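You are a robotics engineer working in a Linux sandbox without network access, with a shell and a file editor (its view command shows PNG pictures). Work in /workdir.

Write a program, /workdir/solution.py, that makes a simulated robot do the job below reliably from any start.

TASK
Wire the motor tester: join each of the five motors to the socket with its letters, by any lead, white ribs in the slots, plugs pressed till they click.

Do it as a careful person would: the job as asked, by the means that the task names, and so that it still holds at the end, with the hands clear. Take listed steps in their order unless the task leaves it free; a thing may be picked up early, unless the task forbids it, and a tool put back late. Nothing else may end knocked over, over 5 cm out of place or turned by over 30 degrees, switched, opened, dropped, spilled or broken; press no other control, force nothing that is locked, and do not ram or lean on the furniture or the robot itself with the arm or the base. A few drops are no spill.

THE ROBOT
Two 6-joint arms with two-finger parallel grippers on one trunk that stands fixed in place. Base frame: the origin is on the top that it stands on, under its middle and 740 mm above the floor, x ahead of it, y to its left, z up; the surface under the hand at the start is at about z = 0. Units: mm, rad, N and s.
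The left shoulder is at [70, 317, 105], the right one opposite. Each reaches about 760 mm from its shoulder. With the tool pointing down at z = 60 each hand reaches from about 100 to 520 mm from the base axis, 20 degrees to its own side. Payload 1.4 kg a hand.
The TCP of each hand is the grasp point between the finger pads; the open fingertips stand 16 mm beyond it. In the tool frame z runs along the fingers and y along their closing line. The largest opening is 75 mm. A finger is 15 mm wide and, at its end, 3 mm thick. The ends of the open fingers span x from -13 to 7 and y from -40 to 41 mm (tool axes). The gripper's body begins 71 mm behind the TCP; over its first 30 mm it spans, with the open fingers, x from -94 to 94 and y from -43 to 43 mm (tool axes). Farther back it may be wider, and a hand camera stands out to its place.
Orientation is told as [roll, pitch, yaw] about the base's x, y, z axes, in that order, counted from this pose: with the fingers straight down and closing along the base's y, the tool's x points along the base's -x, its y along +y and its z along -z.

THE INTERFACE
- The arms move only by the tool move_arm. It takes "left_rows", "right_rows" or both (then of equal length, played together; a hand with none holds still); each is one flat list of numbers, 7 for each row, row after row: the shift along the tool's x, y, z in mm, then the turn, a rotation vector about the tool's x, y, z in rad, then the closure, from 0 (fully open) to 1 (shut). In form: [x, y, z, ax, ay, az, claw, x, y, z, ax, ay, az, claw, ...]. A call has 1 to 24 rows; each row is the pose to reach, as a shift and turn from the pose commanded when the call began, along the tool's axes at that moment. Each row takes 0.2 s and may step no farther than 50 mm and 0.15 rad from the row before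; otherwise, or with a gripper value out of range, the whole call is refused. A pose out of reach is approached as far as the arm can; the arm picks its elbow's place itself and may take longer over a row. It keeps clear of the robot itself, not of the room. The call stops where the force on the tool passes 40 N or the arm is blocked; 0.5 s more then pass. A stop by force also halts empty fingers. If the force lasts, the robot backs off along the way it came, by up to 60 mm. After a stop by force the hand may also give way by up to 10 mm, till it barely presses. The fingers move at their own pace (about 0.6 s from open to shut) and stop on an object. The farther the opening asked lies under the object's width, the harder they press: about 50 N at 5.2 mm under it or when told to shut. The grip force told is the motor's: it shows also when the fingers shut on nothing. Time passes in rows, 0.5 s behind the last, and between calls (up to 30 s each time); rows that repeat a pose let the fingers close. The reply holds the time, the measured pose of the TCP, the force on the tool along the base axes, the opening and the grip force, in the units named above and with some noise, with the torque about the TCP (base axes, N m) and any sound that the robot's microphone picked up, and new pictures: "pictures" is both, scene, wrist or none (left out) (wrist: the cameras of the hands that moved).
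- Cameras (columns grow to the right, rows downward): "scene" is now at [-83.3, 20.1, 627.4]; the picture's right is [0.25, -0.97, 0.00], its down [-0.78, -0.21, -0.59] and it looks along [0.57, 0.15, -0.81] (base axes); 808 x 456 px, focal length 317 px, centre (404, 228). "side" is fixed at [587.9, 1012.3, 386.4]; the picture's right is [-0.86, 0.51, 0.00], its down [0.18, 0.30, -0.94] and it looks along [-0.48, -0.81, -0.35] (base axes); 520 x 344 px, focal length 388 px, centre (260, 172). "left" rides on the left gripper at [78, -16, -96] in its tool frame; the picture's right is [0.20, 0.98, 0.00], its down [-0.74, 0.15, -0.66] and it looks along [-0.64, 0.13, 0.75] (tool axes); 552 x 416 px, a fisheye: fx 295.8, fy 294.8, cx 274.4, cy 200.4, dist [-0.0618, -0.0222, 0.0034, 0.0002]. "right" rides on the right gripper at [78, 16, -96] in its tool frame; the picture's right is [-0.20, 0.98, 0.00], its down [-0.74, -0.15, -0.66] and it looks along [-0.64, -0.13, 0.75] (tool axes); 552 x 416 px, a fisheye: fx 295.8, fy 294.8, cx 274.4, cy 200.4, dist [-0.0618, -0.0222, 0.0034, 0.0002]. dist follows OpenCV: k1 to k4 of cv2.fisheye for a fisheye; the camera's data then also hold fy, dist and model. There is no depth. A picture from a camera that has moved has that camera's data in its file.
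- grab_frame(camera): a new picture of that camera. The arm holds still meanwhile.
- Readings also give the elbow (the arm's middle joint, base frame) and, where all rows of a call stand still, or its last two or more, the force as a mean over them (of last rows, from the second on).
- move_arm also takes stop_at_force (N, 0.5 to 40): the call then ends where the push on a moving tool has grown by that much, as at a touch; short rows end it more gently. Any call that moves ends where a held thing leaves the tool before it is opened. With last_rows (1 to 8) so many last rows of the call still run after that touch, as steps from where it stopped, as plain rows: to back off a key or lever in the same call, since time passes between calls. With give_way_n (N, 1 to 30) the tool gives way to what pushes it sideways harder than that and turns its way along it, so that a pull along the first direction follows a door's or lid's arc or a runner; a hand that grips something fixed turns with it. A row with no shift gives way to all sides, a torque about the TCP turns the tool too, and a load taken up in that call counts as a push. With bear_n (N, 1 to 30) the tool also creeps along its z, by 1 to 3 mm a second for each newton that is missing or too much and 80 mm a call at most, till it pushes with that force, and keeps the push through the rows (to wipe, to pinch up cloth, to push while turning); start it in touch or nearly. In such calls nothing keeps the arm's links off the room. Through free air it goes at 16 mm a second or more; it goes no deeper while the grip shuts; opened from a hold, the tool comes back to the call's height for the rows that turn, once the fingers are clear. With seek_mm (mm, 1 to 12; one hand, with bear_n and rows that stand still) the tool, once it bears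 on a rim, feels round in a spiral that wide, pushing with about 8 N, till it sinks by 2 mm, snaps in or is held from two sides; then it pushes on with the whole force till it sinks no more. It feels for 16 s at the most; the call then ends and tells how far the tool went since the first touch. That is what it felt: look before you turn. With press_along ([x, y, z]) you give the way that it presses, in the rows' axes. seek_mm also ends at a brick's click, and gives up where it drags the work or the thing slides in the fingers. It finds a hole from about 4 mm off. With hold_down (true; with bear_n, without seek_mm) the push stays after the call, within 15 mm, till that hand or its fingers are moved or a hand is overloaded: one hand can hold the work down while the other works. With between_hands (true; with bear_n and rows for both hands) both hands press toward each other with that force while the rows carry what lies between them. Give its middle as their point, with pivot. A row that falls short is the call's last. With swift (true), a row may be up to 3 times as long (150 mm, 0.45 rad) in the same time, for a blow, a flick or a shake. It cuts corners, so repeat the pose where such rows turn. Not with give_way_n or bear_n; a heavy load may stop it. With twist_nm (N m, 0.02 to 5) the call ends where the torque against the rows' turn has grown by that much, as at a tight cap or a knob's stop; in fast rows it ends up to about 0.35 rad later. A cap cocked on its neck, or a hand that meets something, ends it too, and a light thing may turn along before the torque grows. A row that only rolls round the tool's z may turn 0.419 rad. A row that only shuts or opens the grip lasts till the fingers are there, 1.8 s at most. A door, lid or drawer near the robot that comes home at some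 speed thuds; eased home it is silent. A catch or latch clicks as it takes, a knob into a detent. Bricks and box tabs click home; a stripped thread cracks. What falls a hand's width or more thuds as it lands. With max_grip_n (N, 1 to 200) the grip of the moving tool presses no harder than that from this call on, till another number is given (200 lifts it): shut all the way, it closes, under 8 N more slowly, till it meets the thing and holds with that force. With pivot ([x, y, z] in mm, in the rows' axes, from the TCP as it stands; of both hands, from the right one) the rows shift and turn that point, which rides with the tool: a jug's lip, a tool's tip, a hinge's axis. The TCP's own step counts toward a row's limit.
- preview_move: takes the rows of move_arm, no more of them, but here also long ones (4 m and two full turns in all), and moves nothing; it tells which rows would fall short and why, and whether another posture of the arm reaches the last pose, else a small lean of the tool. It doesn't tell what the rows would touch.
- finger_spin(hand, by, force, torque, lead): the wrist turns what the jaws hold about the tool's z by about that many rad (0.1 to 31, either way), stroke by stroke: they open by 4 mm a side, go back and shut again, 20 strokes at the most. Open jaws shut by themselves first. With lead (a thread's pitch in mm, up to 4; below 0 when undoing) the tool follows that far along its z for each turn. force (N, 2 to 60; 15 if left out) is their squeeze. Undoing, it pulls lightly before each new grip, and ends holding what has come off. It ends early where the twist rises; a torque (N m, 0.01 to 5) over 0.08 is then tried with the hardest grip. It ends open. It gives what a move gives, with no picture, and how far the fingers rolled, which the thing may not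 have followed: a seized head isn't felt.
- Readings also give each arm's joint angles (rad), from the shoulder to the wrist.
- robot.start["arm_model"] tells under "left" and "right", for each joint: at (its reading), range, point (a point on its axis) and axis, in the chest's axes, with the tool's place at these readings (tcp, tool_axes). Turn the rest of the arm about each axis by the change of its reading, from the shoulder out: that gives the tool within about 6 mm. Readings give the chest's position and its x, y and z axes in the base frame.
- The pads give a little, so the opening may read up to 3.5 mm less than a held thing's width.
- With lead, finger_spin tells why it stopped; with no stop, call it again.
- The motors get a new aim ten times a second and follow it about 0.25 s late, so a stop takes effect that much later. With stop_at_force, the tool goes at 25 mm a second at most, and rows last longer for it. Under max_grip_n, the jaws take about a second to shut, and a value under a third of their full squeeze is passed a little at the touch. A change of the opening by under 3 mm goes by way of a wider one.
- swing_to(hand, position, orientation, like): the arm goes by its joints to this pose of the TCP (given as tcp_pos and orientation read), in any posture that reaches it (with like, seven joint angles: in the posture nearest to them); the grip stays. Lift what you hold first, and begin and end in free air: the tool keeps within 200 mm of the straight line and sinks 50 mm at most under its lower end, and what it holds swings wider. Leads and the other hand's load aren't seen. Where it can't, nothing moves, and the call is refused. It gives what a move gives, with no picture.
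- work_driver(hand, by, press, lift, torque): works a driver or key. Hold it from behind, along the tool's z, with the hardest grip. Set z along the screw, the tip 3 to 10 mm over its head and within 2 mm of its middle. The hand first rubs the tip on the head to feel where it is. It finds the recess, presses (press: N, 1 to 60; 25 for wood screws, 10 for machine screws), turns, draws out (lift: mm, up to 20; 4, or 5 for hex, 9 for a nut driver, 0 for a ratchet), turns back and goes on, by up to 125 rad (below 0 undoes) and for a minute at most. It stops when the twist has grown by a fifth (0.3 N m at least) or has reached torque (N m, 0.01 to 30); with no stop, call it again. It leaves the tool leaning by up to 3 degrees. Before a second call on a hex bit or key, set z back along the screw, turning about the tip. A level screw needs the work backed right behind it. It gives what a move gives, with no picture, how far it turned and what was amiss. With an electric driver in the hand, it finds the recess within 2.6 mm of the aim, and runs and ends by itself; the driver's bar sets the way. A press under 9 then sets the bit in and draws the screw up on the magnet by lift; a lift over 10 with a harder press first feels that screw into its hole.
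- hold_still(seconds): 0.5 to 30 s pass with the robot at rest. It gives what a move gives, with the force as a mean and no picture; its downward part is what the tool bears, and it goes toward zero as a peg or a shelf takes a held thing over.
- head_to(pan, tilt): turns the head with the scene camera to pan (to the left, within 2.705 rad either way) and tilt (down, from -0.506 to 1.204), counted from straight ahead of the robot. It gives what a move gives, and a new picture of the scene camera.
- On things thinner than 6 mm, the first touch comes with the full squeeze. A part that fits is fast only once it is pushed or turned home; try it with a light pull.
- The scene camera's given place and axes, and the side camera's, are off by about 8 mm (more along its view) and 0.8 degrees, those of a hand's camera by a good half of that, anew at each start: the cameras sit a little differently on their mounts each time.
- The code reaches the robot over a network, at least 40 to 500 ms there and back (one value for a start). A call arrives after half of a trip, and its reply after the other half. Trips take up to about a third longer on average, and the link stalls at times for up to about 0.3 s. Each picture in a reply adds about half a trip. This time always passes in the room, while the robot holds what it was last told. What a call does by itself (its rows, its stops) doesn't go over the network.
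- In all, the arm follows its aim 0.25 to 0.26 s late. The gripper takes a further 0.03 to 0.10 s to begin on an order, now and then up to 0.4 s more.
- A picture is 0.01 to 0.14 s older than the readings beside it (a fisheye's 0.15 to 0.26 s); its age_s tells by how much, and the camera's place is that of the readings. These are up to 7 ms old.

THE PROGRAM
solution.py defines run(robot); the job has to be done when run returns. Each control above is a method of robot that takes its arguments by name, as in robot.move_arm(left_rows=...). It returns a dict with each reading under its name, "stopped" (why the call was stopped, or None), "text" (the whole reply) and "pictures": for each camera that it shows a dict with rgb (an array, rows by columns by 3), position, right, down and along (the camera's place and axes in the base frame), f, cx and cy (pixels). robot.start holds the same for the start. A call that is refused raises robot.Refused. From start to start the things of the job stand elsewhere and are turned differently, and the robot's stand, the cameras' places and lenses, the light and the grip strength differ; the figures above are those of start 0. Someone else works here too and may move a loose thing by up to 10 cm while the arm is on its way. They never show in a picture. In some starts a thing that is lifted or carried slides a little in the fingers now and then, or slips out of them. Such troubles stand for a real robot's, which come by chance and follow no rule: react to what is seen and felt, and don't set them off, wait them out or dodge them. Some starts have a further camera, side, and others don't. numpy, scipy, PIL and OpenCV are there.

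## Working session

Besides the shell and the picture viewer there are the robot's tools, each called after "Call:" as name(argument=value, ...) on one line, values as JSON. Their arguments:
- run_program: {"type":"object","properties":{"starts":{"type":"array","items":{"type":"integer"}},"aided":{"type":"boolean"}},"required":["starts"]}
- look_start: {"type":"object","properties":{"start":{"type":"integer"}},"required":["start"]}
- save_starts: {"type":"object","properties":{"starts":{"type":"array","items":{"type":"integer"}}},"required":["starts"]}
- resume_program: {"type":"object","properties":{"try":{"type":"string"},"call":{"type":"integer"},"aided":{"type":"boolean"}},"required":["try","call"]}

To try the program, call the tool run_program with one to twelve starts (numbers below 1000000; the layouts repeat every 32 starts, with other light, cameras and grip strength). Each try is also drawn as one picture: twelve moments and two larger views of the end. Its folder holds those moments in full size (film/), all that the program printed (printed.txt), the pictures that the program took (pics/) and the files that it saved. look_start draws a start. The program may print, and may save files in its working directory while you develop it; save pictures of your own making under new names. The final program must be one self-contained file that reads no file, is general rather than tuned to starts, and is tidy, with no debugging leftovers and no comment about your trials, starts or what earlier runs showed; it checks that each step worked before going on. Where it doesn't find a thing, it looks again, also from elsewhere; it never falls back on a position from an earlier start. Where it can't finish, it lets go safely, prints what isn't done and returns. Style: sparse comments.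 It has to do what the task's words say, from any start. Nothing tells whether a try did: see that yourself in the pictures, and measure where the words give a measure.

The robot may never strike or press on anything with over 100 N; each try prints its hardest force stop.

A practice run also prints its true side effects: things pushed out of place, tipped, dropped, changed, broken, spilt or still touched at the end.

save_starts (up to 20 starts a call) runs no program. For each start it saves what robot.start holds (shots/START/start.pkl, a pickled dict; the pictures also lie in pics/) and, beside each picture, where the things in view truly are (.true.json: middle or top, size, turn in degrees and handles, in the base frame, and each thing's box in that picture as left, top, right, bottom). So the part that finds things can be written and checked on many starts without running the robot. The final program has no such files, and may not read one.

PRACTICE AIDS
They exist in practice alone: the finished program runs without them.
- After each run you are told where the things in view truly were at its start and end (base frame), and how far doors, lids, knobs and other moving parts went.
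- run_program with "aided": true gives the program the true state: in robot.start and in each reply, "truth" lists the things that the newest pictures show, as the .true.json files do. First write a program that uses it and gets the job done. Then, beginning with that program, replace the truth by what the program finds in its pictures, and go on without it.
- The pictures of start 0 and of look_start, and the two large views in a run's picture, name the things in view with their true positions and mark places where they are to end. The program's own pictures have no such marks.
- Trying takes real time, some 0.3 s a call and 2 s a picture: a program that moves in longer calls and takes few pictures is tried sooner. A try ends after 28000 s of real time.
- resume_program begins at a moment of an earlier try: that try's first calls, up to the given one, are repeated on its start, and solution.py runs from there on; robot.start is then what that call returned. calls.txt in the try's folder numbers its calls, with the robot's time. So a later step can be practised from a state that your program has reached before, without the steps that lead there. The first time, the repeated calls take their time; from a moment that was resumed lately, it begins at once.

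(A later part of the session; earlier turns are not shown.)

```bash
cd /workdir; cat src/s2_board.py src/s3_plug.py
```

```text
# ---------------------------------------------------------------- the tester
GLYPHS = {
    'X': (0.92, [[(0, 0), (.23, 0), (.92, 1), (.69, 1)], [(0, 1), (.23, 1), (.92, 0), (.69, 0)]]),
    'Y': (0.92, [[(0, 1), (.23, 1), (.46, .58), (.69, 1), (.92, 1), (.56, .42), (.56, 0), (.36, 0), (.36, .42)]]),
    'E': (0.80, [[(0, 0), (.8, 0), (.8, .165), (.2, .165), (.2, .425), (.74, .425), (.74, .585), (.2, .585),
                  (.2, .835), (.78, .835), (.78, 1), (0, 1)]]),
    'Z': (0.82, [[(0, 0), (.82, 0), (.82, .165), (.24, .165), (.78, .85), (.78, 1), (.04, 1), (.04, .835),
                  (.54, .835), (0, .15)]]),
    'L': (0.76, [[(0, 0), (.76, 0), (.76, .165), (.2, .165), (.2, 1), (0, 1)]]),
    'R': (0.92, [[(0, 0), (.2, 0), (.2, .38), (.45, .38), (.68, 0), (.92, 0), (.65, .42), (.8, .52), (.86, .7),
                  (.8, .88), (.68, .97), (.5, 1), (0, 1), (0, .84), (.52, .84), (.62, .79), (.65, .69), (.62, .59),
                  (.52, .54), (.2, .54), (.2, .84), (0, .84)]])}
NAMES = ('X', 'Y', 'ZL', 'ZR', 'E')
SOCKETS = {('motor', k): np.array([55.0, 70.0 * (2 - k), 62.9]) for k in range(5)}
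SOCKETS.update({('box', k): np.array([-55.0, 50.0 * (2 - k), 41.8]) for k in range(5)})
FLAT = np.array([[0, -1.0, 0], [-1.0, 0, 0]])
UPRIGHT = np.array([[0, -1.0, 0], [0, 0, -1.0]])
LABELS = {'motor': (18.2, 70, 6.2, FLAT, (30, 22), 17.5, 180, 1.5), 'box': (-84.85, 50, 30.2, FLAT, (30.4, 20.2), 16.1, 60, 2.5),
          'face': (42.7, 70, 30.1, UPRIGHT, (30, 23), 19.0, 230, 0)}
PX = 2
SOLIDS = np.array([[(-115, -180, -9), (122, 180, 6)], [(-101, -132.5, 0), (-34, 132.5, 30)]]
                  + [[(42, y - 22, 0), (85, y + 22, 52)] for y in range(-140, 141, 70)]
                  + [[(85, y - 6, 24), (106, y + 6, 36)] for y in range(-140, 141, 70)]
                  + [[p - (6.8, 9.3, 11), p + (6.8, 9.3, 0)] for p in SOCKETS.values()], float)


def support(P, margin=0.0):
    """Height of the bench, plate, box or motor under each point."""
    over = ((P[:, None, :2] > SOLIDS[:7, 0, :2] + margin) & (P[:, None, :2] < SOLIDS[:7, 1, :2] - margin)).all(-1)
    return (over * SOLIDS[:7, 1, 2]).max(1)


def stencil(width, height, shapes):
    """Grey picture, PX pixels to the mm, of (polygon in mm, grey) shapes."""
    W, H = round(width * PX), round(height * PX)
    im = np.zeros((H * 8, W * 8), np.uint8)
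    for polygon, grey in shapes:
        cv2.fillPoly(im, [np.int32(np.round(np.array(polygon) * [8 * PX, -8 * PX] + [W * 4 - 0.5, H * 4 - 0.5]))], grey)
    return cv2.GaussianBlur(cv2.resize(im, (W, H), interpolation=cv2.INTER_AREA).astype(np.float32), (0, 0), 0.8)

def oblong(w, h, y=0.0): return [(-w / 2, y - h / 2), (w / 2, y - h / 2), (w / 2, y + h / 2), (-w / 2, y + h / 2)]

def label(text, w, h, size, ground, margin):
    shapes = [(oblong(99, 99), ground), (oblong(w, h), 230)]
    x = -(sum(GLYPHS[c][0] + 0.13 for c in text) - 0.13) / 2
    for c in text:
        shapes += [((np.array(p) + [x, -0.5]) * size, 40) for p in GLYPHS[c][1]]
        x += GLYPHS[c][0] + 0.13
    return stencil(w + 2 * margin, h + 2 * margin, shapes)

def label_mark(row, k, name):
    """(place, axes, stencil, least score, weight) of a label; without a name, a blend of all that it may bear."""
    x, pitch, z, plane, (w, h), size, ground, margin = LABELS[row]
    pictures = [label(n, w, h, {'ZL': 14.7, 'ZR': 13.3}.get(n, size), ground, margin) for n in ([name] if name else NAMES)]
    return np.array([x, pitch * (2 - k), z]), plane, np.mean(pictures, 0), 0.66 if name else 0.55, 1.0 if plane is FLAT else 0.5


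def landmarks(names):
    """Everything on the tester that is tracked; `names` holds the letters that are known, by socket."""
    marks = [label_mark(row, k, names.get((row, k))) for row in ('motor', 'box') for k in range(5)]
    marks += [label_mark('face', k, names['motor', k]) for k in range(5) if names]
    rim = stencil(21, 16, [(oblong(99, 99), 70), (oblong(18.6, 13.6), 220), (oblong(14, 9.4), 130), (oblong(4, 3, -5.4), 140)])
    return marks + [(p, FLAT, rim, 0.6, 0.5) for p in SOCKETS.values()]


def unwarp(cam, image, X, centre, axes, W, H, px=PX):
    a, b = (np.arange(W) - (W - 1) / 2) / px, (np.arange(H) - (H - 1) / 2) / px
    U = project(cam, apply(X, centre + a[None, :, None] * axes[0] + b[:, None, None] * axes[1])).astype(np.float32)
    return cv2.remap(image, U[..., 0], U[..., 1], cv2.INTER_LINEAR)

def search_board(cam, marks, centre=(300.0, 270.0), span=(140, 220)):
    grey = cv2.cvtColor(cam['rgb'], cv2.COLOR_RGB2GRAY).astype(np.float32)
    best = (0.0, None)
    stencils = [cv2.GaussianBlur(cv2.resize(m[2], None, fx=0.25, fy=0.25, interpolation=cv2.INTER_AREA), (0, 0), 0.6) for m in marks[:10]]
    for yaw in np.radians(np.arange(-20, 21, 2.0)):
        B = pose(rot([0, 0, yaw]), [*centre, 0])
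        votes = 0
        for m, t in zip(marks, stencils):
            seen = unwarp(cam, grey, inv(camera_pose(cam)) @ B, m[0], FLAT, span[1] + t.shape[1], span[0] + t.shape[0], 0.5)
            score = np.nan_to_num(cv2.matchTemplate(seen + 0.01, t, cv2.TM_CCOEFF_NORMED))
            votes = votes + np.maximum(cv2.dilate(score, np.ones((3, 3))) - 0.45, 0)
        _, top, _, (x, y) = cv2.minMaxLoc(cv2.GaussianBlur(votes, (0, 0), 0.8))
        if top > best[0]:
            best = top, B @ pose(p=np.array([x - span[1] / 2, y - span[0] / 2]) * 2 @ FLAT)
    return best

def match_mark(cam, grey, X, mark, reach):
    """Score and pixel of the best match within `reach` mm of where the pose X puts the mark."""
    centre, axes, t = mark[:3]
    P = apply(X, centre)
    u, slant = project(cam, P), -(X[:3, :3] @ np.cross(axes[1], axes[0])) @ P / norm(P)
    margin = 8 - 2 * reach if reach > 4 else 8
    if slant < 0.15 or P[2] < 20 or min(*u, *(grey.shape[::-1] - u)) < margin:
        return 0.0, None
    k = int(reach * PX)
    seen = unwarp(cam, grey, X, centre, axes, t.shape[1] + 2 * k, t.shape[0] + 2 * k)
    size = norm(project(cam, apply(X, centre + axes)) - u, axis=1)
    blur = np.clip(0.7 * PX / size - 0.5, 0.01, 5)
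    r = cv2.matchTemplate(seen + 0.01, cv2.GaussianBlur(t, (0, 0), blur[0], sigmaY=blur[1]), cv2.TM_CCOEFF_NORMED)
    _, score, _, (x, y) = cv2.minMaxLoc(np.nan_to_num(r))
    if not (0 < x < 2 * k and 0 < y < 2 * k):
        return 0.0, None
    dx = (r[y, x - 1] - r[y, x + 1]) / (2 * (r[y, x - 1] + r[y, x + 1] - 2 * score) - 1e-9)
    dy = (r[y - 1, x] - r[y + 1, x]) / (2 * (r[y - 1, x] + r[y + 1, x] - 2 * score) - 1e-9)
    return score, project(cam, apply(X, centre + np.array([x + dx - k, y + dy - k]) / PX @ axes))

def track_board(cam, X, marks, reach, doubt):
    """The tester's pose in the camera's frame, starting from X, which may be off by `doubt` (mm, rad).

    Gives the pose, its information matrix and the number of marks that agree; None if it isn't seen.
    """
    grey = cv2.cvtColor(cam['rgb'], cv2.COLOR_RGB2GRAY).astype(np.float32)
    x, spread = np.zeros(6), np.repeat(doubt, 3)
    for r in ([reach] if reach > 5 else []) + [4, 2]:
        Y = twist(x) @ X
        found = [(m, match_mark(cam, grey, Y, m, r)) for m in (marks[:10] if r > 9 else marks)]
        found = [(m[0], u, m[4] * min(1, (s - m[3]) / 0.15 + 0.3)) for m, (s, u) in found if s > m[3]]
        if len(found) < 2:
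            return None
        P, U, W = (np.array(v) for v in zip(*found))
        if r > 5:
            D = U - project(cam, apply(Y, P))
            near = norm(D[:, None] - D, axis=-1) < 4 + 0.35 * r
            P, U, W = (v[near[np.argmax(near @ W)]] for v in (P, U, W))

        def residual(x):
            return np.r_[((project(cam, apply(twist(x) @ X, P)) - U) * W[:, None]).ravel() / 0.2, x / spread]
        for scale in (30, 6, 2):
            x, res, J = gauss_newton(residual, x, 2 * len(P), scale, 2)
    agree = (norm(res[:-6].reshape(-1, 2), axis=1) * 0.2 / W < 1.0).sum()
    return (twist(x) @ X, J[:-6].T @ J[:-6], agree) if agree >= (4 if reach > 9 else 2) else None



def read_names(views):
    """The letters at each socket, from (picture, the tester's pose in it) pairs; None unless they are plain to see."""
    names = {}
    greys = [(cam, cv2.cvtColor(cam['rgb'], cv2.COLOR_RGB2GRAY).astype(np.float32), X) for cam, X in views]
    for row in ('motor', 'box'):
        marks = [label_mark(row, k, name) for k in range(5) for name in NAMES]
        scores = np.array([[match_mark(*view, m, 3)[0] for m in marks] for view in greys]).reshape(-1, 5, 5)
        order = linear_sum_assignment((scores ** 3).sum(0), maximize=True)[1]
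        if not len(scores) or np.sort(scores.max(0)[range(5), order])[1] < 0.78:
            return None
        names.update({(row, k): NAMES[j] for k, j in enumerate(order)})
    return names

# ---------------------------------------------------------------- plugs and fingers
PLUG = [block((-6.3, 6.3), (-8.05, 8.05), (-16, 6), 1.25), block((-4.1, 4.1), (-6.9, 6.9), (6, 16), 0.4),
        block((0, 5.7), (-1.6, 1.6), (6, 16))]
RELIEF = block((-2.8, 2.8), (-2.8, 2.8), (-26, -16), 1.5)
RIB = np.array([[6.35, y, z] for y in (-1.83, 1.83) for z in (-14.75, 5.2)])

def finger(width, side, sections=((16, -4.6, 2.76), (-2, -20.8, 5.9))):
    return np.array([[x, side * (width / 2 + y), z] for z, back, thick in sections for x in (6.55, back) for y in (0.1, thick)])

def finger_hulls(cam, X, width, sides=(-1, 1)):
    return [hull(cam, apply(X, finger(width, side, sections))) for side in sides
            for sections in (((16, -4.6, 2.76), (-2, -20.8, 5.9)), ((-2, -20.8, 5.9), (-55, -55, 26)))]

def fit_fingers(cam, rgb, X, width, bench):
    """Pose of the tool in the camera's frame from the outlines of the fingertips, and the share of them found."""
    image = rgb.astype(np.float32)
    dark = np.clip((0.5 - image[..., 0] / bench[0]) / 0.15 + 0.5, 0, 1).astype(np.float32)
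    def edge_points(X, side):
        P, N = outline(cam, X, [finger(width, side)], step=1.5)
        return P[P[:, 2] > -1.9], N[P[:, 2] > -1.9]
    shifts = np.stack(np.meshgrid(np.arange(-28, 29.0), np.arange(-28, 29.0)), -1).reshape(-1, 1, 2)
    tips, seen = np.array([[6.5, side * (width / 2 + 1), 14] for side in (-1, 1)]), []
    for side, tip in zip((-1, 1), tips):
        P, N = edge_points(X, side)
        U = project(cam, apply(X, P))
        score = (sample(dark, U - 1.5 * N + shifts) - sample(dark, U + 2 * N + shifts)).mean(1)
        seen.append(project(cam, apply(X, tip)) + shifts[score.argmax(), 0])
    place = lambda x: pose(rot(x[3:]), np.zeros(3)) @ X @ pose(p=x[:3])
    prior = lambda x: x * [0.05, 0.05, 0.05, 60, 60, 60]
    x = gauss_newton(lambda x: np.r_[(project(cam, apply(place(x), tips)) - seen).ravel(), prior(x) * 3], np.zeros(6), 0, 1)[0]
    for reach in (4, 2, 2):
        P, N = (np.concatenate(v) for v in zip(*[edge_points(place(x), side) for side in (-1, 1)]))
        U = project(cam, apply(place(x), P))
        at, strength = find_edges(image, dark, U, N, reach)
        k = strength > 0.5
        E = (U + at[:, None] * N)[k]
        x, r, _ = gauss_newton(lambda x: np.r_[((project(cam, apply(place(x), P[k])) - E) * N[k]).sum(1), prior(x)], x, k.sum(), 0.5)
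    return place(x), (np.abs(r[:-6]) < 0.6).sum() / len(P)


class View:
    """A picture with the pose of its camera and the outlines of what hides part of it."""

    def __init__(self, cam, C, bench, hidden=()):
        self.cam, self.C, self.X, self.bench, self.hidden = cam, C, inv(C), bench, hidden
        self.image, self.likes = cam['rgb'].astype(np.float32), {}

    def like(self, colour):
        if colour not in self.likes:
            self.likes[colour] = likeness(self.image, colour, self.bench).astype(np.float32)
        return self.likes[colour]

    def pixels(self, P):
        return project(self.cam, apply(self.X, P))

    def shows(self, p):
        """Whether the point is well within the picture and not behind a finger."""
        u = self.pixels(p)
        return norm(u - [self.cam['cx'], self.cam['cy']]) < 260 and 20 < u[1] < 290 and all(outside(h, u) > 10 for h in self.hidden)

    def patches(self, colour):
        """Where patches of this colour and of about a plug's size are, if they lie on something; the likeliest first."""
        mask = cv2.morphologyEx(np.uint8(self.like(colour) > 0.5), cv2.MORPH_OPEN, np.ones((3, 3), np.uint8))
        mask = cv2.morphologyEx(mask, cv2.MORPH_CLOSE, np.ones((9, 9), np.uint8))
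        _, _, stats, centres = cv2.connectedComponentsWithStats(mask)
        found = []
        for area, centre in zip(stats[1:, cv2.CC_STAT_AREA], centres[1:]):
            eye, d = self.C[:3, 3], self.C[:3, :3] @ ray(self.cam, centre)
            if area < 25 or d[2] > -0.3:
                continue
            line = eye + np.arange(60.0, 700, 2)[:, None] * d
            p = line[np.argmax(line[:, 2] < support(line) + 8)]
            size = area * (norm(p - eye) / self.cam['f']) ** 2
            if 80 < size < 1500:
                found.append((abs(np.log(size / 480)), p))
        return [p for _, p in sorted(found, key=lambda f: f[0])]

    def plug_edges(self, colour, P, reach):
        """Points on the plug's outline and its rib's, their normals, the pixels found for them, and which way they grow."""
        X, like, found = self.X @ P, self.like(colour), []
        facing = -X[:3, 0] @ X[:3, 3] > 0.3 * norm(X[:3, 3])
        for parts, inside, grow in [(PLUG, like, 1)] + [([RIB], 1 - like, 0)] * int(facing):
            points, N = outline(self.cam, X, parts, self.hidden)
            if len(points):
                U = project(self.cam, apply(X, points))
                at, strength = find_edges(self.image, inside, U, N, reach if grow else min(reach, 3))
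                found.append(np.c_[points, N, U + at[:, None] * N, np.full(len(at), grow)][strength > 0.35])
        return np.concatenate(found + [np.zeros((0, 8))])

    def plug_match(self, colour, P):
        """0..1: how well the picture shows a plug of this colour with the pose P."""
        X, S = self.X @ P, 3
        U = project(self.cam, apply(X, np.concatenate(PLUG + [RELIEF])))
        low, high = np.maximum(U.min(0) - 6, 0).astype(int), np.minimum(U.max(0) + 7, self.image.shape[1::-1]).astype(int)
        if (high - low).min() < 8:
            return 0.0

        def mask(outlines):
            m = np.zeros(((high - low) * S)[::-1], np.uint8)
            for U in outlines:
                cv2.fillConvexPoly(m, np.int32(((U - low + 0.5) * S - 0.5) * 16), 255, shift=4)
            return cv2.resize(m, tuple(high - low), interpolation=cv2.INTER_AREA) / 255.0
        body, rib, relief = (mask(hull(self.cam, apply(X, V))[1] for V in parts) for parts in (PLUG, [RIB], [RELIEF]))
        rib *= -X[:3, 0] @ apply(X, RIB[0]) > 0
        if X[:3, 2] @ apply(X, [0, 0, -16]) > 0:
            body *= 1 - relief
        relief *= 1 - body
        shown = 1 - mask(h[1] for h in self.hidden)
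        box = slice(low[1], high[1]), slice(low[0], high[0])
        like, want = self.like(colour)[box] * shown, body * (1 - rib) * shown
        near = cv2.dilate(np.uint8(body > 0.5), np.ones((9, 9), np.uint8))
        light = self.image[box].max(-1) / self.bench[0]
        weight = (near + 2 * cv2.dilate(rib, np.ones((3, 3)))) * np.clip(light / 0.08 - 1, 0.2, 1)
        overlap = (np.minimum(like, want) * weight).sum() / ((np.maximum(like, want) * weight).sum() + 20)
        return overlap * (0.85 + 0.15 * (((light < 0.42) * relief * shown).sum() + 2) / ((relief * shown).sum() + 4))

    def rib_evidence(self, colour, P):
        """Above 0 if the white rib shows where the pose P has it, below 0 if it should and doesn't."""
        X = self.X @ P
        facing = -X[:3, 0] @ unit(apply(X, [6.3, 0, -5]))
        U = project(self.cam, apply(X, [[[6.3, y, z] for z in np.linspace(-13, 3, 9)] for y in (0, -4.6, 4.6)]))
        shown = np.all([outside(h, U[0]) > 1 for h in self.hidden] + [np.ones(9, bool)], 0)
        if facing < 0.15 or shown.sum() < 4:
            return 0.0
        I = sample(self.image, U)[:, shown]
        pale = I.min(-1) / (I.max(-1) + 4)
        brighter = I[0].min(-1) > I[1:].min((0, 2)) + 4
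        return min(1, (facing - 0.15) / 0.25) * (np.mean(np.clip((pale[0] - pale[1:].min(0)) / 0.25, 0, 1) * brighter) - 0.5)


def fit_plug(views, colour, place, x, prior, reaches=(6, 3, 2, 2)):
    """Fit x so that a plug with the pose place(x) lies on its edges in the views. Gives x and how well it matches.

    The first view counts as exact; the others may be off by a pixel or two.
    """
    n = len(x)
    x = np.r_[x, np.zeros(2 * len(views) - 1)]

    def poses(x):
        P = place(x[:n])
        return [P] + [shifted(P, v.C[:3, :2] @ d) for v, d in zip(views[1:], x[n + 1:].reshape(-1, 2))]
    for reach in reaches:
        edges = [v.plug_edges(colour, P, reach) for v, P in zip(views, poses(x))]
        count = sum(len(e) for e in edges)
        if count < 10:
            return x[:n], 0.0

        def residual(x):
            gaps = [((v.pixels(apply(P, e[:, :3])) - e[:, 5:7]) * e[:, 3:5]).sum(1) + x[n] * e[:, 7]
                    for v, P, e in zip(views, poses(x), edges)]
            return np.concatenate(gaps + [prior(x[:n]), x[n:n + 1] * 3, x[n + 1:] * 1.5])
        x = gauss_newton(residual, x, count, 0.25 * reach, 2)[0]
    return x[:n], np.mean([v.plug_match(colour, P) + 0.15 * v.rib_evidence(colour, P) for v, P in zip(views, poses(x))])


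SKIN = np.concatenate([V[:8] + t * (V[8:] - V[:8]) for V in PLUG[:2] for t in (0, 0.33, 0.67, 1)])


def height_over_support(P):
    points = apply(P, SKIN)
    return (points[:, 2] - support(points, 2)).min()


def slid(view, P, height):
    """The pose P moved along the line of sight to this height."""
    d = P[:3, 3] - view.C[:3, 3]
    return shifted(P, d * (height - P[2, 3]) / d[2])


def refit_plug(views, colour, P, stiffness=(0.02, 0.02, 0.02, 2, 2, 2), contact=0.6, reaches=(6, 3, 2, 2)):
    """The best pose near P. Pictures tell distance poorly, so the plug is drawn toward what it would lie on."""
    floor = support(apply(P, SKIN), 2)

    def prior(x):
        gap = (apply(P @ twist(x), SKIN)[:, 2] - floor).min()
        return np.r_[x * stiffness, contact * 8 * np.tanh(gap / 8) if gap > 0 else contact * gap]
    x, match = fit_plug(views, colour, lambda x: P @ twist(x), np.zeros(6), prior, reaches)
    return P @ twist(x), match


def rolled(P, angle):
    return P @ pose(rot([0, 0, angle]))


def guess_plug(view, colour, p):
    """A few poses, with different axes, that suit the patch at p."""
    guesses = [pose(rot([0, 0, yaw]) @ rot([0, dip, 0]) @ axes(UP, [1, 0, 0]) @ rot([0, 0, roll]), p)
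               for yaw in rad(np.arange(0, 360, 20)) for dip in rad([0, 30, 60]) for roll in rad([0, 90])]
    guesses = [slid(view, P, P[2, 3] - np.clip(height_over_support(P), -14, 9)) for P in guesses]
    guesses.sort(key=lambda P: -view.plug_match(colour, P))
    guesses = guesses[:6] + [P @ pose(rot([np.pi, 0, 0])) for P in guesses[:2]]
    fits = sorted((refit_plug([view], colour, P, reaches=(6, 3, 2)) for P in guesses), key=lambda f: -f[1])
    kept = []
    for P, match in fits:
        if match > fits[0][1] - 0.12 and all(P[:3, 2] @ Q[:3, 2] < np.cos(rad(18)) for Q in kept):
            kept.append(P)
    return kept[:3]


def identify_plug(views, colour, guesses):
    """Poses near these, with any roll, and how well each matches the views; the best first."""
    fits = [refit_plug(views, colour, P, reaches=(7, 4, 2)) for P in guesses] if len(views) > 1 else [(P, 0) for P in guesses]
    fits = sorted(fits, key=lambda f: -f[1])[:2]
    fits = [refit_plug(views, colour, rolled(P, roll), reaches=(4, 2, 2))
            for k, (P, _) in enumerate(fits) for roll in rad(np.arange(0, 360, 90 if k else 45))]
    return sorted(fits, key=lambda f: -f[1])


class Hold:
    """How a plug sits between the fingers: its middle, its swing about the closing line, and its roll in quarter turns."""
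    HINGE = np.array([2.5, 0.0, -15.3])

    def __init__(self, middle, swing, roll):
        self.middle, self.swing, self.roll = np.array(middle, float), swing, roll
        self.pose = pose(rot([0, swing, 0]) @ rot([0, 0, roll * np.pi / 2]), middle)
        self.nose = apply(self.pose, [0, 0, 16])
        self.width = 12.6 if roll % 2 else 16.1

    @classmethod
    def by_tail(cls, swing, roll, depth=6.0):
        """The hold from which the plug turns upright into the middle of the pads."""
        side = np.clip(swing / rad(30), -1, 1)
        return cls([0.5 * side - 1, 0, depth] - rot([0, swing, 0]) @ (cls.HINGE * [side, 0, 1]), swing, roll)

    def hinge(self, side):
        """The point of the tool about which the plug turns when its nose is pushed from this side."""
        return self.middle + rot([0, self.swing, 0]) @ (self.HINGE * [side, 0, 1])

    def swung(self, swing):
        hinge = self.hinge(np.sign(self.swing - swing))
        return Hold(hinge + rot([0, swing - self.swing, 0]) @ (self.middle - hinge), swing, self.roll)


def fit_hold(view, colour, guesses):
    """The best hold near any of these, from a view in the tool's frame, and how well it matches."""
    fits = []
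    for g in guesses:
        def place(x):
            R = rot([0, g.swing + x[3], 0]) @ rot([x[4], 0, 0]) @ rot([0, 0, g.roll * np.pi / 2 + x[5]])
            return pose(R, g.middle - 10 * g.pose[:3, 2] + x[:3] + 10 * R[:, 2])
        x, match = fit_plug([view], colour, place, np.zeros(6), lambda x: x * [0.05, 0.5, 0.15, 1.5, 10, 10])
        swing = g.swing + x[3]
        fits.append((Hold(apply(place(x), [0, 0, 16]) - rot([0, swing, 0]) @ [0, 0, 16], swing, g.roll), match))
    return max(fits, key=lambda f: f[1])
```

```bash
cd /workdir; cat src/s4_arm.py src/s5_plan.py
```

```text
# ---------------------------------------------------------------- the arm
JOINTS = [0, 1, 3, 4, 5, 6]
FRICTION = np.array([5.0, 9.0, 10.0, 7.0, 7.0, 7.0]) / 1000
STIFFNESS = np.array([80.0, 80, 80, 10, 10, 10]) * 1000
MASSES = [(1, 0.8), (1, 0.4), (2, 0.5), (2, 0.4), (3, 0.4), (5, 0.9)]


class Chain:
    """The left arm's kinematics as its motors read them, in the base frame."""

    def __init__(self, start):
        model, chest = start['arm_model']['left'], np.array(start['chest position'], float)
        self.zero, self.range, self.points, self.axes = (np.array(model[k], float)[JOINTS] for k in ('at', 'range', 'point', 'axis'))
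        self.points += chest
        self.axes /= norm(self.axes, axis=1, keepdims=True)
        self.tool = pose(axes(np.array(model['tool_axes'][0]), model['tool_axes'][2]), chest + model['tcp'])

    def links(self, q):
        M, A, P = np.eye(4), [], []
        for axis, point, angle in zip(self.axes, self.points, q - self.zero):
            A.append(M[:3, :3] @ axis)
            P.append(M[:3, :3] @ point + M[:3, 3])
            R = rot(axis * angle)
            M = M @ pose(R, point - R @ point)
        return M @ self.tool, np.array(A), np.array(P)

    def forward(self, q):
        return self.links(q)[0]

    def inverse(self, G, q):
        """Joint angles near q that give G, whatever the joints' ranges; None if there are none."""
        for _ in range(40):
            M, A, P = self.links(q)
            miss = np.r_[(G[:3, 3] - M[:3, 3]) / 200, rotvec(G[:3, :3] @ M[:3, :3].T)]
            if np.abs(miss).max() < 1e-4:
                return q
            J = np.vstack([np.cross(A, M[:3, 3] - P).T / 200, A.T])
            step = np.linalg.solve(J.T @ J + 1e-4 * np.eye(6), J.T @ miss)
            q = q + step * min(1, 0.5 / np.abs(step).max())
        return None

    def seed(self, G):
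        """Joint angles to start the search for G from."""
        out = np.arctan2(*(G[:3, 3] - self.points[0])[1::-1])
        return np.array([-out, 0.2, 1.9, 1.2, np.pi / 2, (np.arctan2(G[1, 0], G[0, 0]) - out) % (2 * np.pi) - np.pi])

    def room(self, q):
        """How much nearer (mm) the hand may come to its own shoulder."""
        M, _, (foot, shoulder, elbow, *_) = self.links(q)
        camera, tcp, *sides = apply(M, [[78, -16, -96], [0, 0, 0], [0, 40, -85], [0, -40, -85]])
        return min(norm(camera - shoulder) - 75, from_segment(camera, shoulder, elbow) - 62,
                   from_segment(tcp, foot * [1, 1, 0], foot) - 102, *(from_segment(p, shoulder, elbow) - 73 for p in sides))

    def slack(self, q):
        """Distance of the joints from their nearest stop."""
        return min((q - self.range[:, 0]).min(), (self.range[:, 1] - q).min())

    def load(self, q):
        """Rough torque of the arm's own weight at each joint."""
        M, A, P = self.links(q)
        centres = [(P[1] + P[2]) / 2, P[2], (P[2] + P[3]) / 2, P[3], P[4], apply(M, [0, 0, -110])]
        levers = np.array(centres)[:, None] - P
        weights = np.array([[m * (k <= last) for k in range(6)] for last, m in MASSES]) * 9.81e-3
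        return (weights * (levers[..., 0] * A[:, 1] - levers[..., 1] * A[:, 0])).sum(0)


class Calibration:
    """Where the tool and its camera truly are, fitted to the hand camera's views of the tester.

    Unknowns: the base's pose, the joints' offsets, their sag under load and the camera's mount.
    """
    MEAN = np.r_[0, 0, 0, 0, -0.018, 0, np.zeros(6), 0.001, 0.003, 0.007, 0.015, np.zeros(6)]
    SPREAD = np.r_[20, 12, 5, 0.008, 0.008, 0.03, 0.01, 0.015, 0.025, 0.07, 0.035, 0.035,
                   0.0005, 0.002, 0.005, 0.006, 0.8, 0.8, 0.8, 0.007, 0.007, 0.007]
    SCATTER = np.diag(np.repeat([0.5, 0.0025], 3) ** 2)

    def __init__(self, chain, board, mount):
        self.chain, self.board, self.first_mount, self.views = chain, board, mount, []
        self.x = np.zeros(len(self.MEAN))
        self.base, self.offsets, self.sag, self.mount = self.unpack(self.x)

    def unpack(self, x):
        mount = self.first_mount @ pose(rot(x[19:22]))
        return inv(self.board) @ twist(x[:6]), x[6:12], np.r_[0, x[12:16], 0], shifted(mount, x[16:19])

    def tool(self, q):
        return self.base @ self.chain.forward(q + self.offsets + self.sag * self.chain.load(q))

    def joints(self, G):
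        G = inv(self.base) @ G
        true = self.chain.inverse(G, self.chain.seed(G))
        return None if true is None else true - self.offsets - self.sag * self.chain.load(true - self.offsets)

    def add(self, q, X, information):
        values, vectors = np.linalg.eigh(information @ np.linalg.inv(np.eye(6) + self.SCATTER @ information))
        self.views.append((q, self.chain.load(q), inv(X), (vectors * np.sqrt(np.maximum(values, 0))).T))
        self.views = self.views[:8] + self.views[8:][-24:]

        def residual(x):
            base, offsets, sag, mount = self.unpack(x)
            misses = [root @ untwist(inv(base @ self.chain.forward(q + offsets + sag * load) @ mount) @ seen)
                      for q, load, seen, root in self.views]
            return np.r_[np.ravel(misses), (x - self.MEAN) / self.SPREAD]
        few = len(self.views) < 5
        self.x = gauss_newton(residual, self.x, 6 * len(self.views), 30 if few else 3, 4 if few else 1)[0]
        self.base, self.offsets, self.sag, self.mount = self.unpack(self.x)


class Blocked(Exception):
    """The arm was stopped or could not get where it was sent."""


class Arm:
    def __init__(self, robot, board):
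        self.robot, self.chain, self.sounds = robot, Chain(robot.start), ''
        self.read(robot.start)
        self.command, self.claw = self.q, 1 - min(self.width, 75) / 75
        mount = inv(self.chain.forward(self.q)) @ camera_pose(robot.start['pictures']['left'])
        self.calibration = Calibration(self.chain, board, mount)
        self.synchronise()

    def read(self, reply):
        R = Rotation.from_euler('xyz', reply['left_orientation']).as_matrix() @ np.diag([-1.0, 1, -1])
        q = np.array(reply['left_joint angles'])[JOINTS]
        exact = self.chain.inverse(pose(R, reply['left_tcp_pos']), q)
        self.q = q if exact is None else exact
        self.width, self.reply = reply['left_grip_width'], reply
        self.picture = reply['pictures'].get('left')
        self.sounds += str(reply.get('heard') or '')

    def synchronise(self):
        """Make the commanded pose, from which rows count, the one that was last read."""
        self.command, reply = self.q, self.reply
        try:
            self.read(self.robot.swing_to(hand='left', position=reply['left_tcp_pos'], orientation=reply['left_orientation'],
                                          like=reply['left_joint angles']))
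        except self.robot.Refused:
            dbg('swing refused')
            pass

    @property
    def tool(self):
        return self.calibration.tool(self.q)

    @property
    def foot(self):
        return apply(self.calibration.base, self.chain.points[0]) * [1, 1, 0]

    def reaches(self, G, slack=0.04):
        q = self.calibration.joints(G)
        return q is not None and self.chain.slack(q) > slack and self.chain.room(q) > 0

    def eased(self, G):
        """A pose near G that the arm can take."""
        for _ in range(25):
            q, out = self.calibration.joints(G), unit((G[:3, 3] - self.foot) * [1, 1, 0])
            if q is None:
                G = pose(rot(np.cross(out, UP) * 0.08) @ G[:3, :3], G[:3, 3] - 8 * out)
            elif q[3] > self.chain.range[3, 1] - 0.03:
                G = pose(rot(np.cross(out, UP) * (q[3] - self.chain.range[3, 1] + 0.04)) @ G[:3, :3], G[:3, 3])
            elif self.chain.room(q) < 4:
                G = shifted(G, out * (8 - self.chain.room(q)))
            else:
                break
        return G

    def follow(self, path, width=None, look=False, rest=0, **options):
        """Run through these joint angles."""
        if width is not None:
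            self.claw = 1 - width / 75
        path = list(path) + [path[-1]] * (rest + 2 * look)
        while path:
            part, path = path[:24], path[24:]
            back = inv(self.chain.forward(self.command))
            rows = [float(v) for q in part for v in (*untwist(back @ self.chain.forward(q)), self.claw)]
            self.read(self.robot.move_arm(left_rows=rows, pictures='wrist' if look and not path else 'none', **options))
            self.command = part[-1]
            if self.reply['stopped'] or 'out of reach' in self.reply['text']:
                reason = self.reply['stopped'] or 'out of reach'
                self.synchronise()
                raise Blocked(reason)

    def between(self, a, b, step=35.0, turn=0.13):
        """Joint angles from a to b, close enough to each other to be rows."""
        n = 1
        while True:
            path = [a + (b - a) * k / n for k in range(n + 1)]
            poses = [self.chain.forward(q) for q in path]
            moves = np.array([untwist(inv(u) @ v) for u, v in zip(poses, poses[1:])])
            over = max(norm(moves[:, :3], axis=1).max() / step, norm(moves[:, 3:], axis=1).max() / turn)
            if over <= 1:
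                return path[1:]
            n = max(n + 1, int(n * over))

    def aim(self, q, start, force):
        """The command that brings the soft joints from `start` to rest at q, with the fingertips exerting this force."""
        M, A, P = self.chain.links(q + self.calibration.offsets)
        torque = np.cross(A, apply(M, [0, 0, 30]) - P) @ (force @ self.calibration.base[:3, :3])
        q = q + FRICTION * np.clip((q - start) / 0.0015, -1, 1) + torque / STIFFNESS
        return np.clip(q, self.chain.range[:, 0] + 0.004, self.chain.range[:, 1] - 0.004)

    def go(self, poses, step=35.0, turn=0.13, forces=None, **options):
        """Move through these poses of the tool; step and turn, per row, may be given for each of them."""
        path, last, n = [self.command], self.q, len(poses)
        forces = np.zeros((n, 3)) if forces is None else forces
        for G, force, s, t in zip(poses, forces, np.broadcast_to(step, n), np.broadcast_to(turn, n)):
            q = self.calibration.joints(G)
            if q is None:
                raise Blocked('out of reach')
            path += self.between(path[-1], self.aim(q, last, force), s, t)
            last = q
        self.follow(path[1:], **options)

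    def route(self, G, height):
        """Poses that lead up from here, across at this height, and to above G."""
        ends = [self.eased(shifted(M, UP * max(0, height - M[2, 3]))) for M in (self.tool, G)]
        a, b = (self.calibration.joints(M) for M in ends)
        if a is None or b is None:
            raise Blocked('out of reach')
        n = int(np.abs(b - a).max() / 0.45) + 1
        across = [self.calibration.tool(a + (b - a) * k / n) for k in range(1, n)]
        return [ends[0]] + [self.eased(shifted(M, UP * max(0, height - M[2, 3]))) for M in across] + [ends[1]]

    def travel(self, G, height, **options):
        poses = self.route(G, height)
        self.go(poses + [G], step=[35] * len(poses) + [22], **options)

    def grip(self, width, **options):
        self.follow([self.command], width=width, rest=1, **options)


# ---------------------------------------------------------------- planning
SOCKET_AXES = axes(np.array([-1.0, 0, 0]), -UP)
WALLS = ([(np.array([x, side * 132.5, 0]), np.array([0, -side, 0.0])) for side in (1, -1) for x in (-86, -68, -48)]
         + [(np.array([x, y, 0]), np.array([n, 0, 0.0])) for x, n in ((-34.5, -1), (-101.5, 1)) for y in range(-100, 101, 50)])
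HINGE_HEIGHT = 43.0
LEAD_REACH = 270.0


def fingertips(width):
    """Points on the fingers' last 18 mm."""
    return np.array([[x, side * (width / 2 + y), z] for side in (-1, 1)
                     for z, back, thick in ((16, -4.6, 2.8), (7, -13, 4.4), (-2, -21, 5.9))
                     for x in np.linspace(6.5, back, 3) for y in (0, thick)])


def hand(width):
    """Points on the rest of the hand and its camera."""
    fingers = [[x, side * (width / 2 + y), z] for side in (-1, 1) for z, back, thick in ((-19, -32, 12), (-37, -43, 19), (-55, -60, 26))
               for x in np.linspace(6.5, back, 4) for y in (0, thick)]
    body = [[x, y, z] for x in (-94, -68, -42, -16, 10) for y in (-43, -20, 0, 20, 43) for z in (-71, -101, -190)]
    camera = [[x, y, z] for x in (40, 64, 92) for y in (-30, -2) for z in (-82, -110)]
    return np.array(fingers + body + camera, float)


def seated_pose(socket, depth=10.0):
    return pose(SOCKET_AXES, SOCKETS[socket] + (16 - depth) * UP)


class Planner:
    def __init__(self, arm, seated):
        self.arm, self.seated = arm, seated

    def clearance(self, P):
        """Least distance of these points from the tester, the seated plugs, the arm's foot and the mast."""
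        solids = np.array([*SOLIDS] + [[SOCKETS[s] - (6.3, 8, 0), SOCKETS[s] + (6.3, 8, 32)] for s in self.seated])
        d = np.maximum(solids[:, 0] - P[:, None], P[:, None] - solids[:, 1])
        gaps = [(norm(np.maximum(d, 0), axis=-1) + np.minimum(d.max(-1), 0)).min(), P[:, 2].min()]
        mast = self.arm.calibration.base[:3, 3]
        for centre, radius, top in ((self.arm.foot, 45, 130), (mast, 54, 55), (mast, 34, 600)):
            gaps.append(np.maximum(norm(P[:, :2] - centre[:2], axis=1) - radius, P[:, 2] - top).min())
        return min(gaps)

    def crowding(self, G, width):
        """0 where the hand has ample room, over 1 where it would touch something."""
        P = apply(G, hand(width))
        sign = np.minimum(P[:, 0] - 140 - 0.55 * P[:, 2], 310 - np.abs(P[:, 1])).max()
        return max(0, 1 - self.clearance(P) / 12) + np.clip(sign / 60, 0, 0.5)

    def swings(self, socket, roll):
        """The swings at which a plug held with this roll can be pressed into the socket."""
        good = []
        for swing in rad(np.arange(-24, 25, 4)):
            hold = Hold.by_tail(swing, roll, 10)
            poses = [seated_pose(socket, d) @ inv(hold.pose) for d in (-15, 10, 28)]
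            if all(self.arm.reaches(G) for G in poses) and self.crowding(poses[1], 24) < 0.8:
                good.append(swing)
        return good

    def pivot_path(self, hold, goal, wall, lean):
        """Tool poses that turn the plug to the swing `goal` with its nose against the wall."""
        (point, inward), side = wall, np.sign(hold.swing - goal)
        first = -side * lean if abs(hold.swing - goal) > rad(35) else -goal
        slant = side * (hold.swing + first)
        poses = []
        for t in np.linspace(1, 0, int(slant / rad(8)) + 2):
            angle = slant * t
            height = HINGE_HEIGHT - 31 * (1 - np.cos(angle)) - 2 * np.sin(angle) + 6 * np.sin(angle) * (1 - np.cos(angle))
            R = leaning(side * inward, first + (-goal - first) * np.clip(1 - 3 * t, 0, 1))
            back = 31.3 * np.sin(angle) + (hold.width < 14) * 1.8 + 3.5 * np.cos(angle)
            poses.append(pose(R, point - back * inward + height * UP - R @ hold.hinge(side)))
        return poses, slant

    def pivot(self, hold, goal, start, socket, anchor):
        """The best wall to turn the plug against: (cost, tool poses, direction of the push), or None."""
        options = []
        for wall in WALLS:
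            if anchor is not None and norm((wall[0] - anchor)[:2]) > LEAD_REACH:
                continue
            detour = norm((wall[0] - start)[:2]) + 0.5 * norm((wall[0] - SOCKETS[socket])[:2])
            for lean in rad([20, 10, 0] if abs(hold.swing - goal) > rad(35) else [0]):
                poses, slant = self.pivot_path(hold, goal, wall, lean)
                options.append((detour / 300 + 2.5 * max(0, slant - rad(50)), poses, wall[1]))
        best = None
        for cost, poses, inward in sorted(options, key=lambda o: o[0]):
            if best and cost > best[0]:
                break
            keys = [shifted(poses[0], -7 * inward), poses[-2], shifted(poses[-1], 14 * inward)]
            if all(self.arm.reaches(G, 0.03) for G in keys):
                crowding = max(self.crowding(G, 16) for G in (poses[0], poses[-2], poses[-1]))
                if crowding < 1 and (not best or cost + crowding < best[0]):
                    best = cost + crowding, poses, inward
        return best

    def grasp_pose(self, P, swing, roll):
        """(tool pose, hold, cost) for a plug with the pose P, or None."""
        closing = P[:3, :3] @ rot([0, 0, -roll * np.pi / 2])[:, 1]
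        for turn in rad([0, 8, -8, 16, -16, 24, -24, 32, -32]):
            if abs((rot(P[:3, 2] * turn) @ closing)[2]) < 0.22:
                break
        else:
            return None
        hold = Hold.by_tail(swing, roll)
        G = P @ pose(rot([0, 0, turn])) @ inv(hold.pose)
        if -G[2, 2] < np.cos(rad(27)):
            return None
        for lift in np.arange(0, 7, 0.5):
            if self.clearance(apply(shifted(G, lift * UP), np.r_[fingertips(24), fingertips(16)])) > 0.4:
                G = shifted(G, lift * UP)
                return G, Hold(apply(inv(G), P[:3, 3]), swing, roll), abs(turn) + max(0, lift - 2.5) / 4
        return None

    def grasps(self, P):
        """(cost, tool pose, hold) of every way to take the plug."""
        found = []
        for roll in range(4):
            for swing in rad(np.arange(-110, 111, 5)):
                grasp = self.grasp_pose(P, swing, roll)
                if grasp is None:
                    continue
                G, hold, cost = grasp
                crowding = self.crowding(G, 26)
                if crowding < 1 and self.arm.reaches(G, 0.05) and self.arm.reaches(shifted(G, 30 * UP), 0.02):
                    steep = max(0, np.arccos(-G[2, 2]) - rad(21))
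                    found.append((cost + crowding + 0.8 * abs(swing) + 3 * steep + 0.1 * (roll % 2), G, hold))
        return sorted(found, key=lambda g: g[0])

    def choose(self, P, socket, anchor):
        """(cost, hold, whether the plug can then be plugged in) of the best grasp, or None."""
        grasps, swings, best, tried = self.grasps(P), {}, None, set()
        for cost, G, hold in grasps:
            if hold.roll not in swings:
                swings[hold.roll] = self.swings(socket, hold.roll)
            if not swings[hold.roll] or hold.roll in tried:
                continue
            tried.add(hold.roll)
            if not fits(hold.swing, swings[hold.roll]):
                pivot = self.pivot(hold, middle_swing(swings[hold.roll]), P[:3, 3], socket, anchor)
                if pivot is None:
                    continue
                cost += 0.5 * pivot[0] + 0.3 * (hold.swing < 0)
            cost += 0.1 * max(0, 5 - len(swings[hold.roll]))
            if best is None or cost < best[0]:
                best = cost, hold, True
        return best or (grasps and (grasps[0][0] + 5, grasps[0][2], False)) or None

    def lookout(self, p, towards):
        """A tool pose from which the camera sees the point p well, with its side as near to `towards` as may be."""
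        options = []
        for angle in rad(np.arange(0, 360, 20)):
            h = heading(angle)
            for height in (70, 100, 130):
                G = self.arm.eased(pose(leaning(h, rad(8)), p + height * UP - 22 * h))
                if self.arm.reaches(G, 0.02) and self.clearance(apply(G, np.r_[fingertips(40), hand(40)])) > 15:
                    camera = G @ self.arm.calibration.mount
                    sight = self.clearance(p + np.linspace(0.12, 0.6, 12)[:, None] * (camera[:3, 3] - p))
                    off = np.arccos(unit(apply(inv(camera), p)) @ [0, -0.3, 0.95])
                    options.append((height / 80 + max(0, 10 - sight) / 4 + 3 * max(0, off - 0.2) - 0.5 * h @ towards, G))
                    break
        return min(options, key=lambda o: o[0])[1] if options else None

    def resting_place(self, hold, anchor, others):
        """A tool pose that lays the held plug down across the line to the arm's foot, where it can be taken from either side."""
        here, side, options = self.arm.tool, np.sign(hold.swing) or 1, []
        lean = side * np.clip(np.pi / 2 - abs(hold.swing), rad(-20), rad(22))
        for x in range(-120, 101, 20):
            for y in range(-320, 321, 20):
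                p = np.array([x, y, 0.0])
                span = 200 if anchor is None else norm((p - anchor)[:2])
                if span > LEAD_REACH or abs(y) < 205 and abs(x) > 10:
                    continue
                inward = np.arctan2(*(self.arm.foot - p)[1::-1])
                for turn in rad([-103, 103]):
                    h = heading(inward + turn)
                    natural = here[:3, 0] * side if anchor is None else unit((p - anchor) * [1, 1, 0])
                    near = min([norm((p - o)[:2]) for o in others] + [60])
                    cost = (norm((p - here[:3, 3])[:2]) / 200 - side * h @ natural + max(0, 190 - span) / 60
                            + (60 - near) / 15 + 0.7 * (abs(y) < 205))
                    options.append((cost, p, h))
        for _, p, h in sorted(options, key=lambda o: o[0])[:80]:
            R = leaning(h, lean)
            G = pose(R, p - R @ hold.middle)
            P = apply(G, np.r_[fingertips(24), apply(hold.pose, np.concatenate(PLUG))])
            G = shifted(G, UP * (0.5 - (P[:, 2] - support(P)).min()))
            if G[2, 3] < 55 and self.arm.reaches(G) and self.crowding(G, 26) < 0.3:
                return G
        return None


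def fits(swing, swings):
    return min(abs(swing - s) for s in swings) < rad(5)


def middle_swing(swings):
    """The swing nearest to straight that leaves some room to both sides."""
    low, high = min(swings) + rad(6), max(swings) - rad(6)
    return np.clip(0, low, high) if low < high else (low + high) / 2
```

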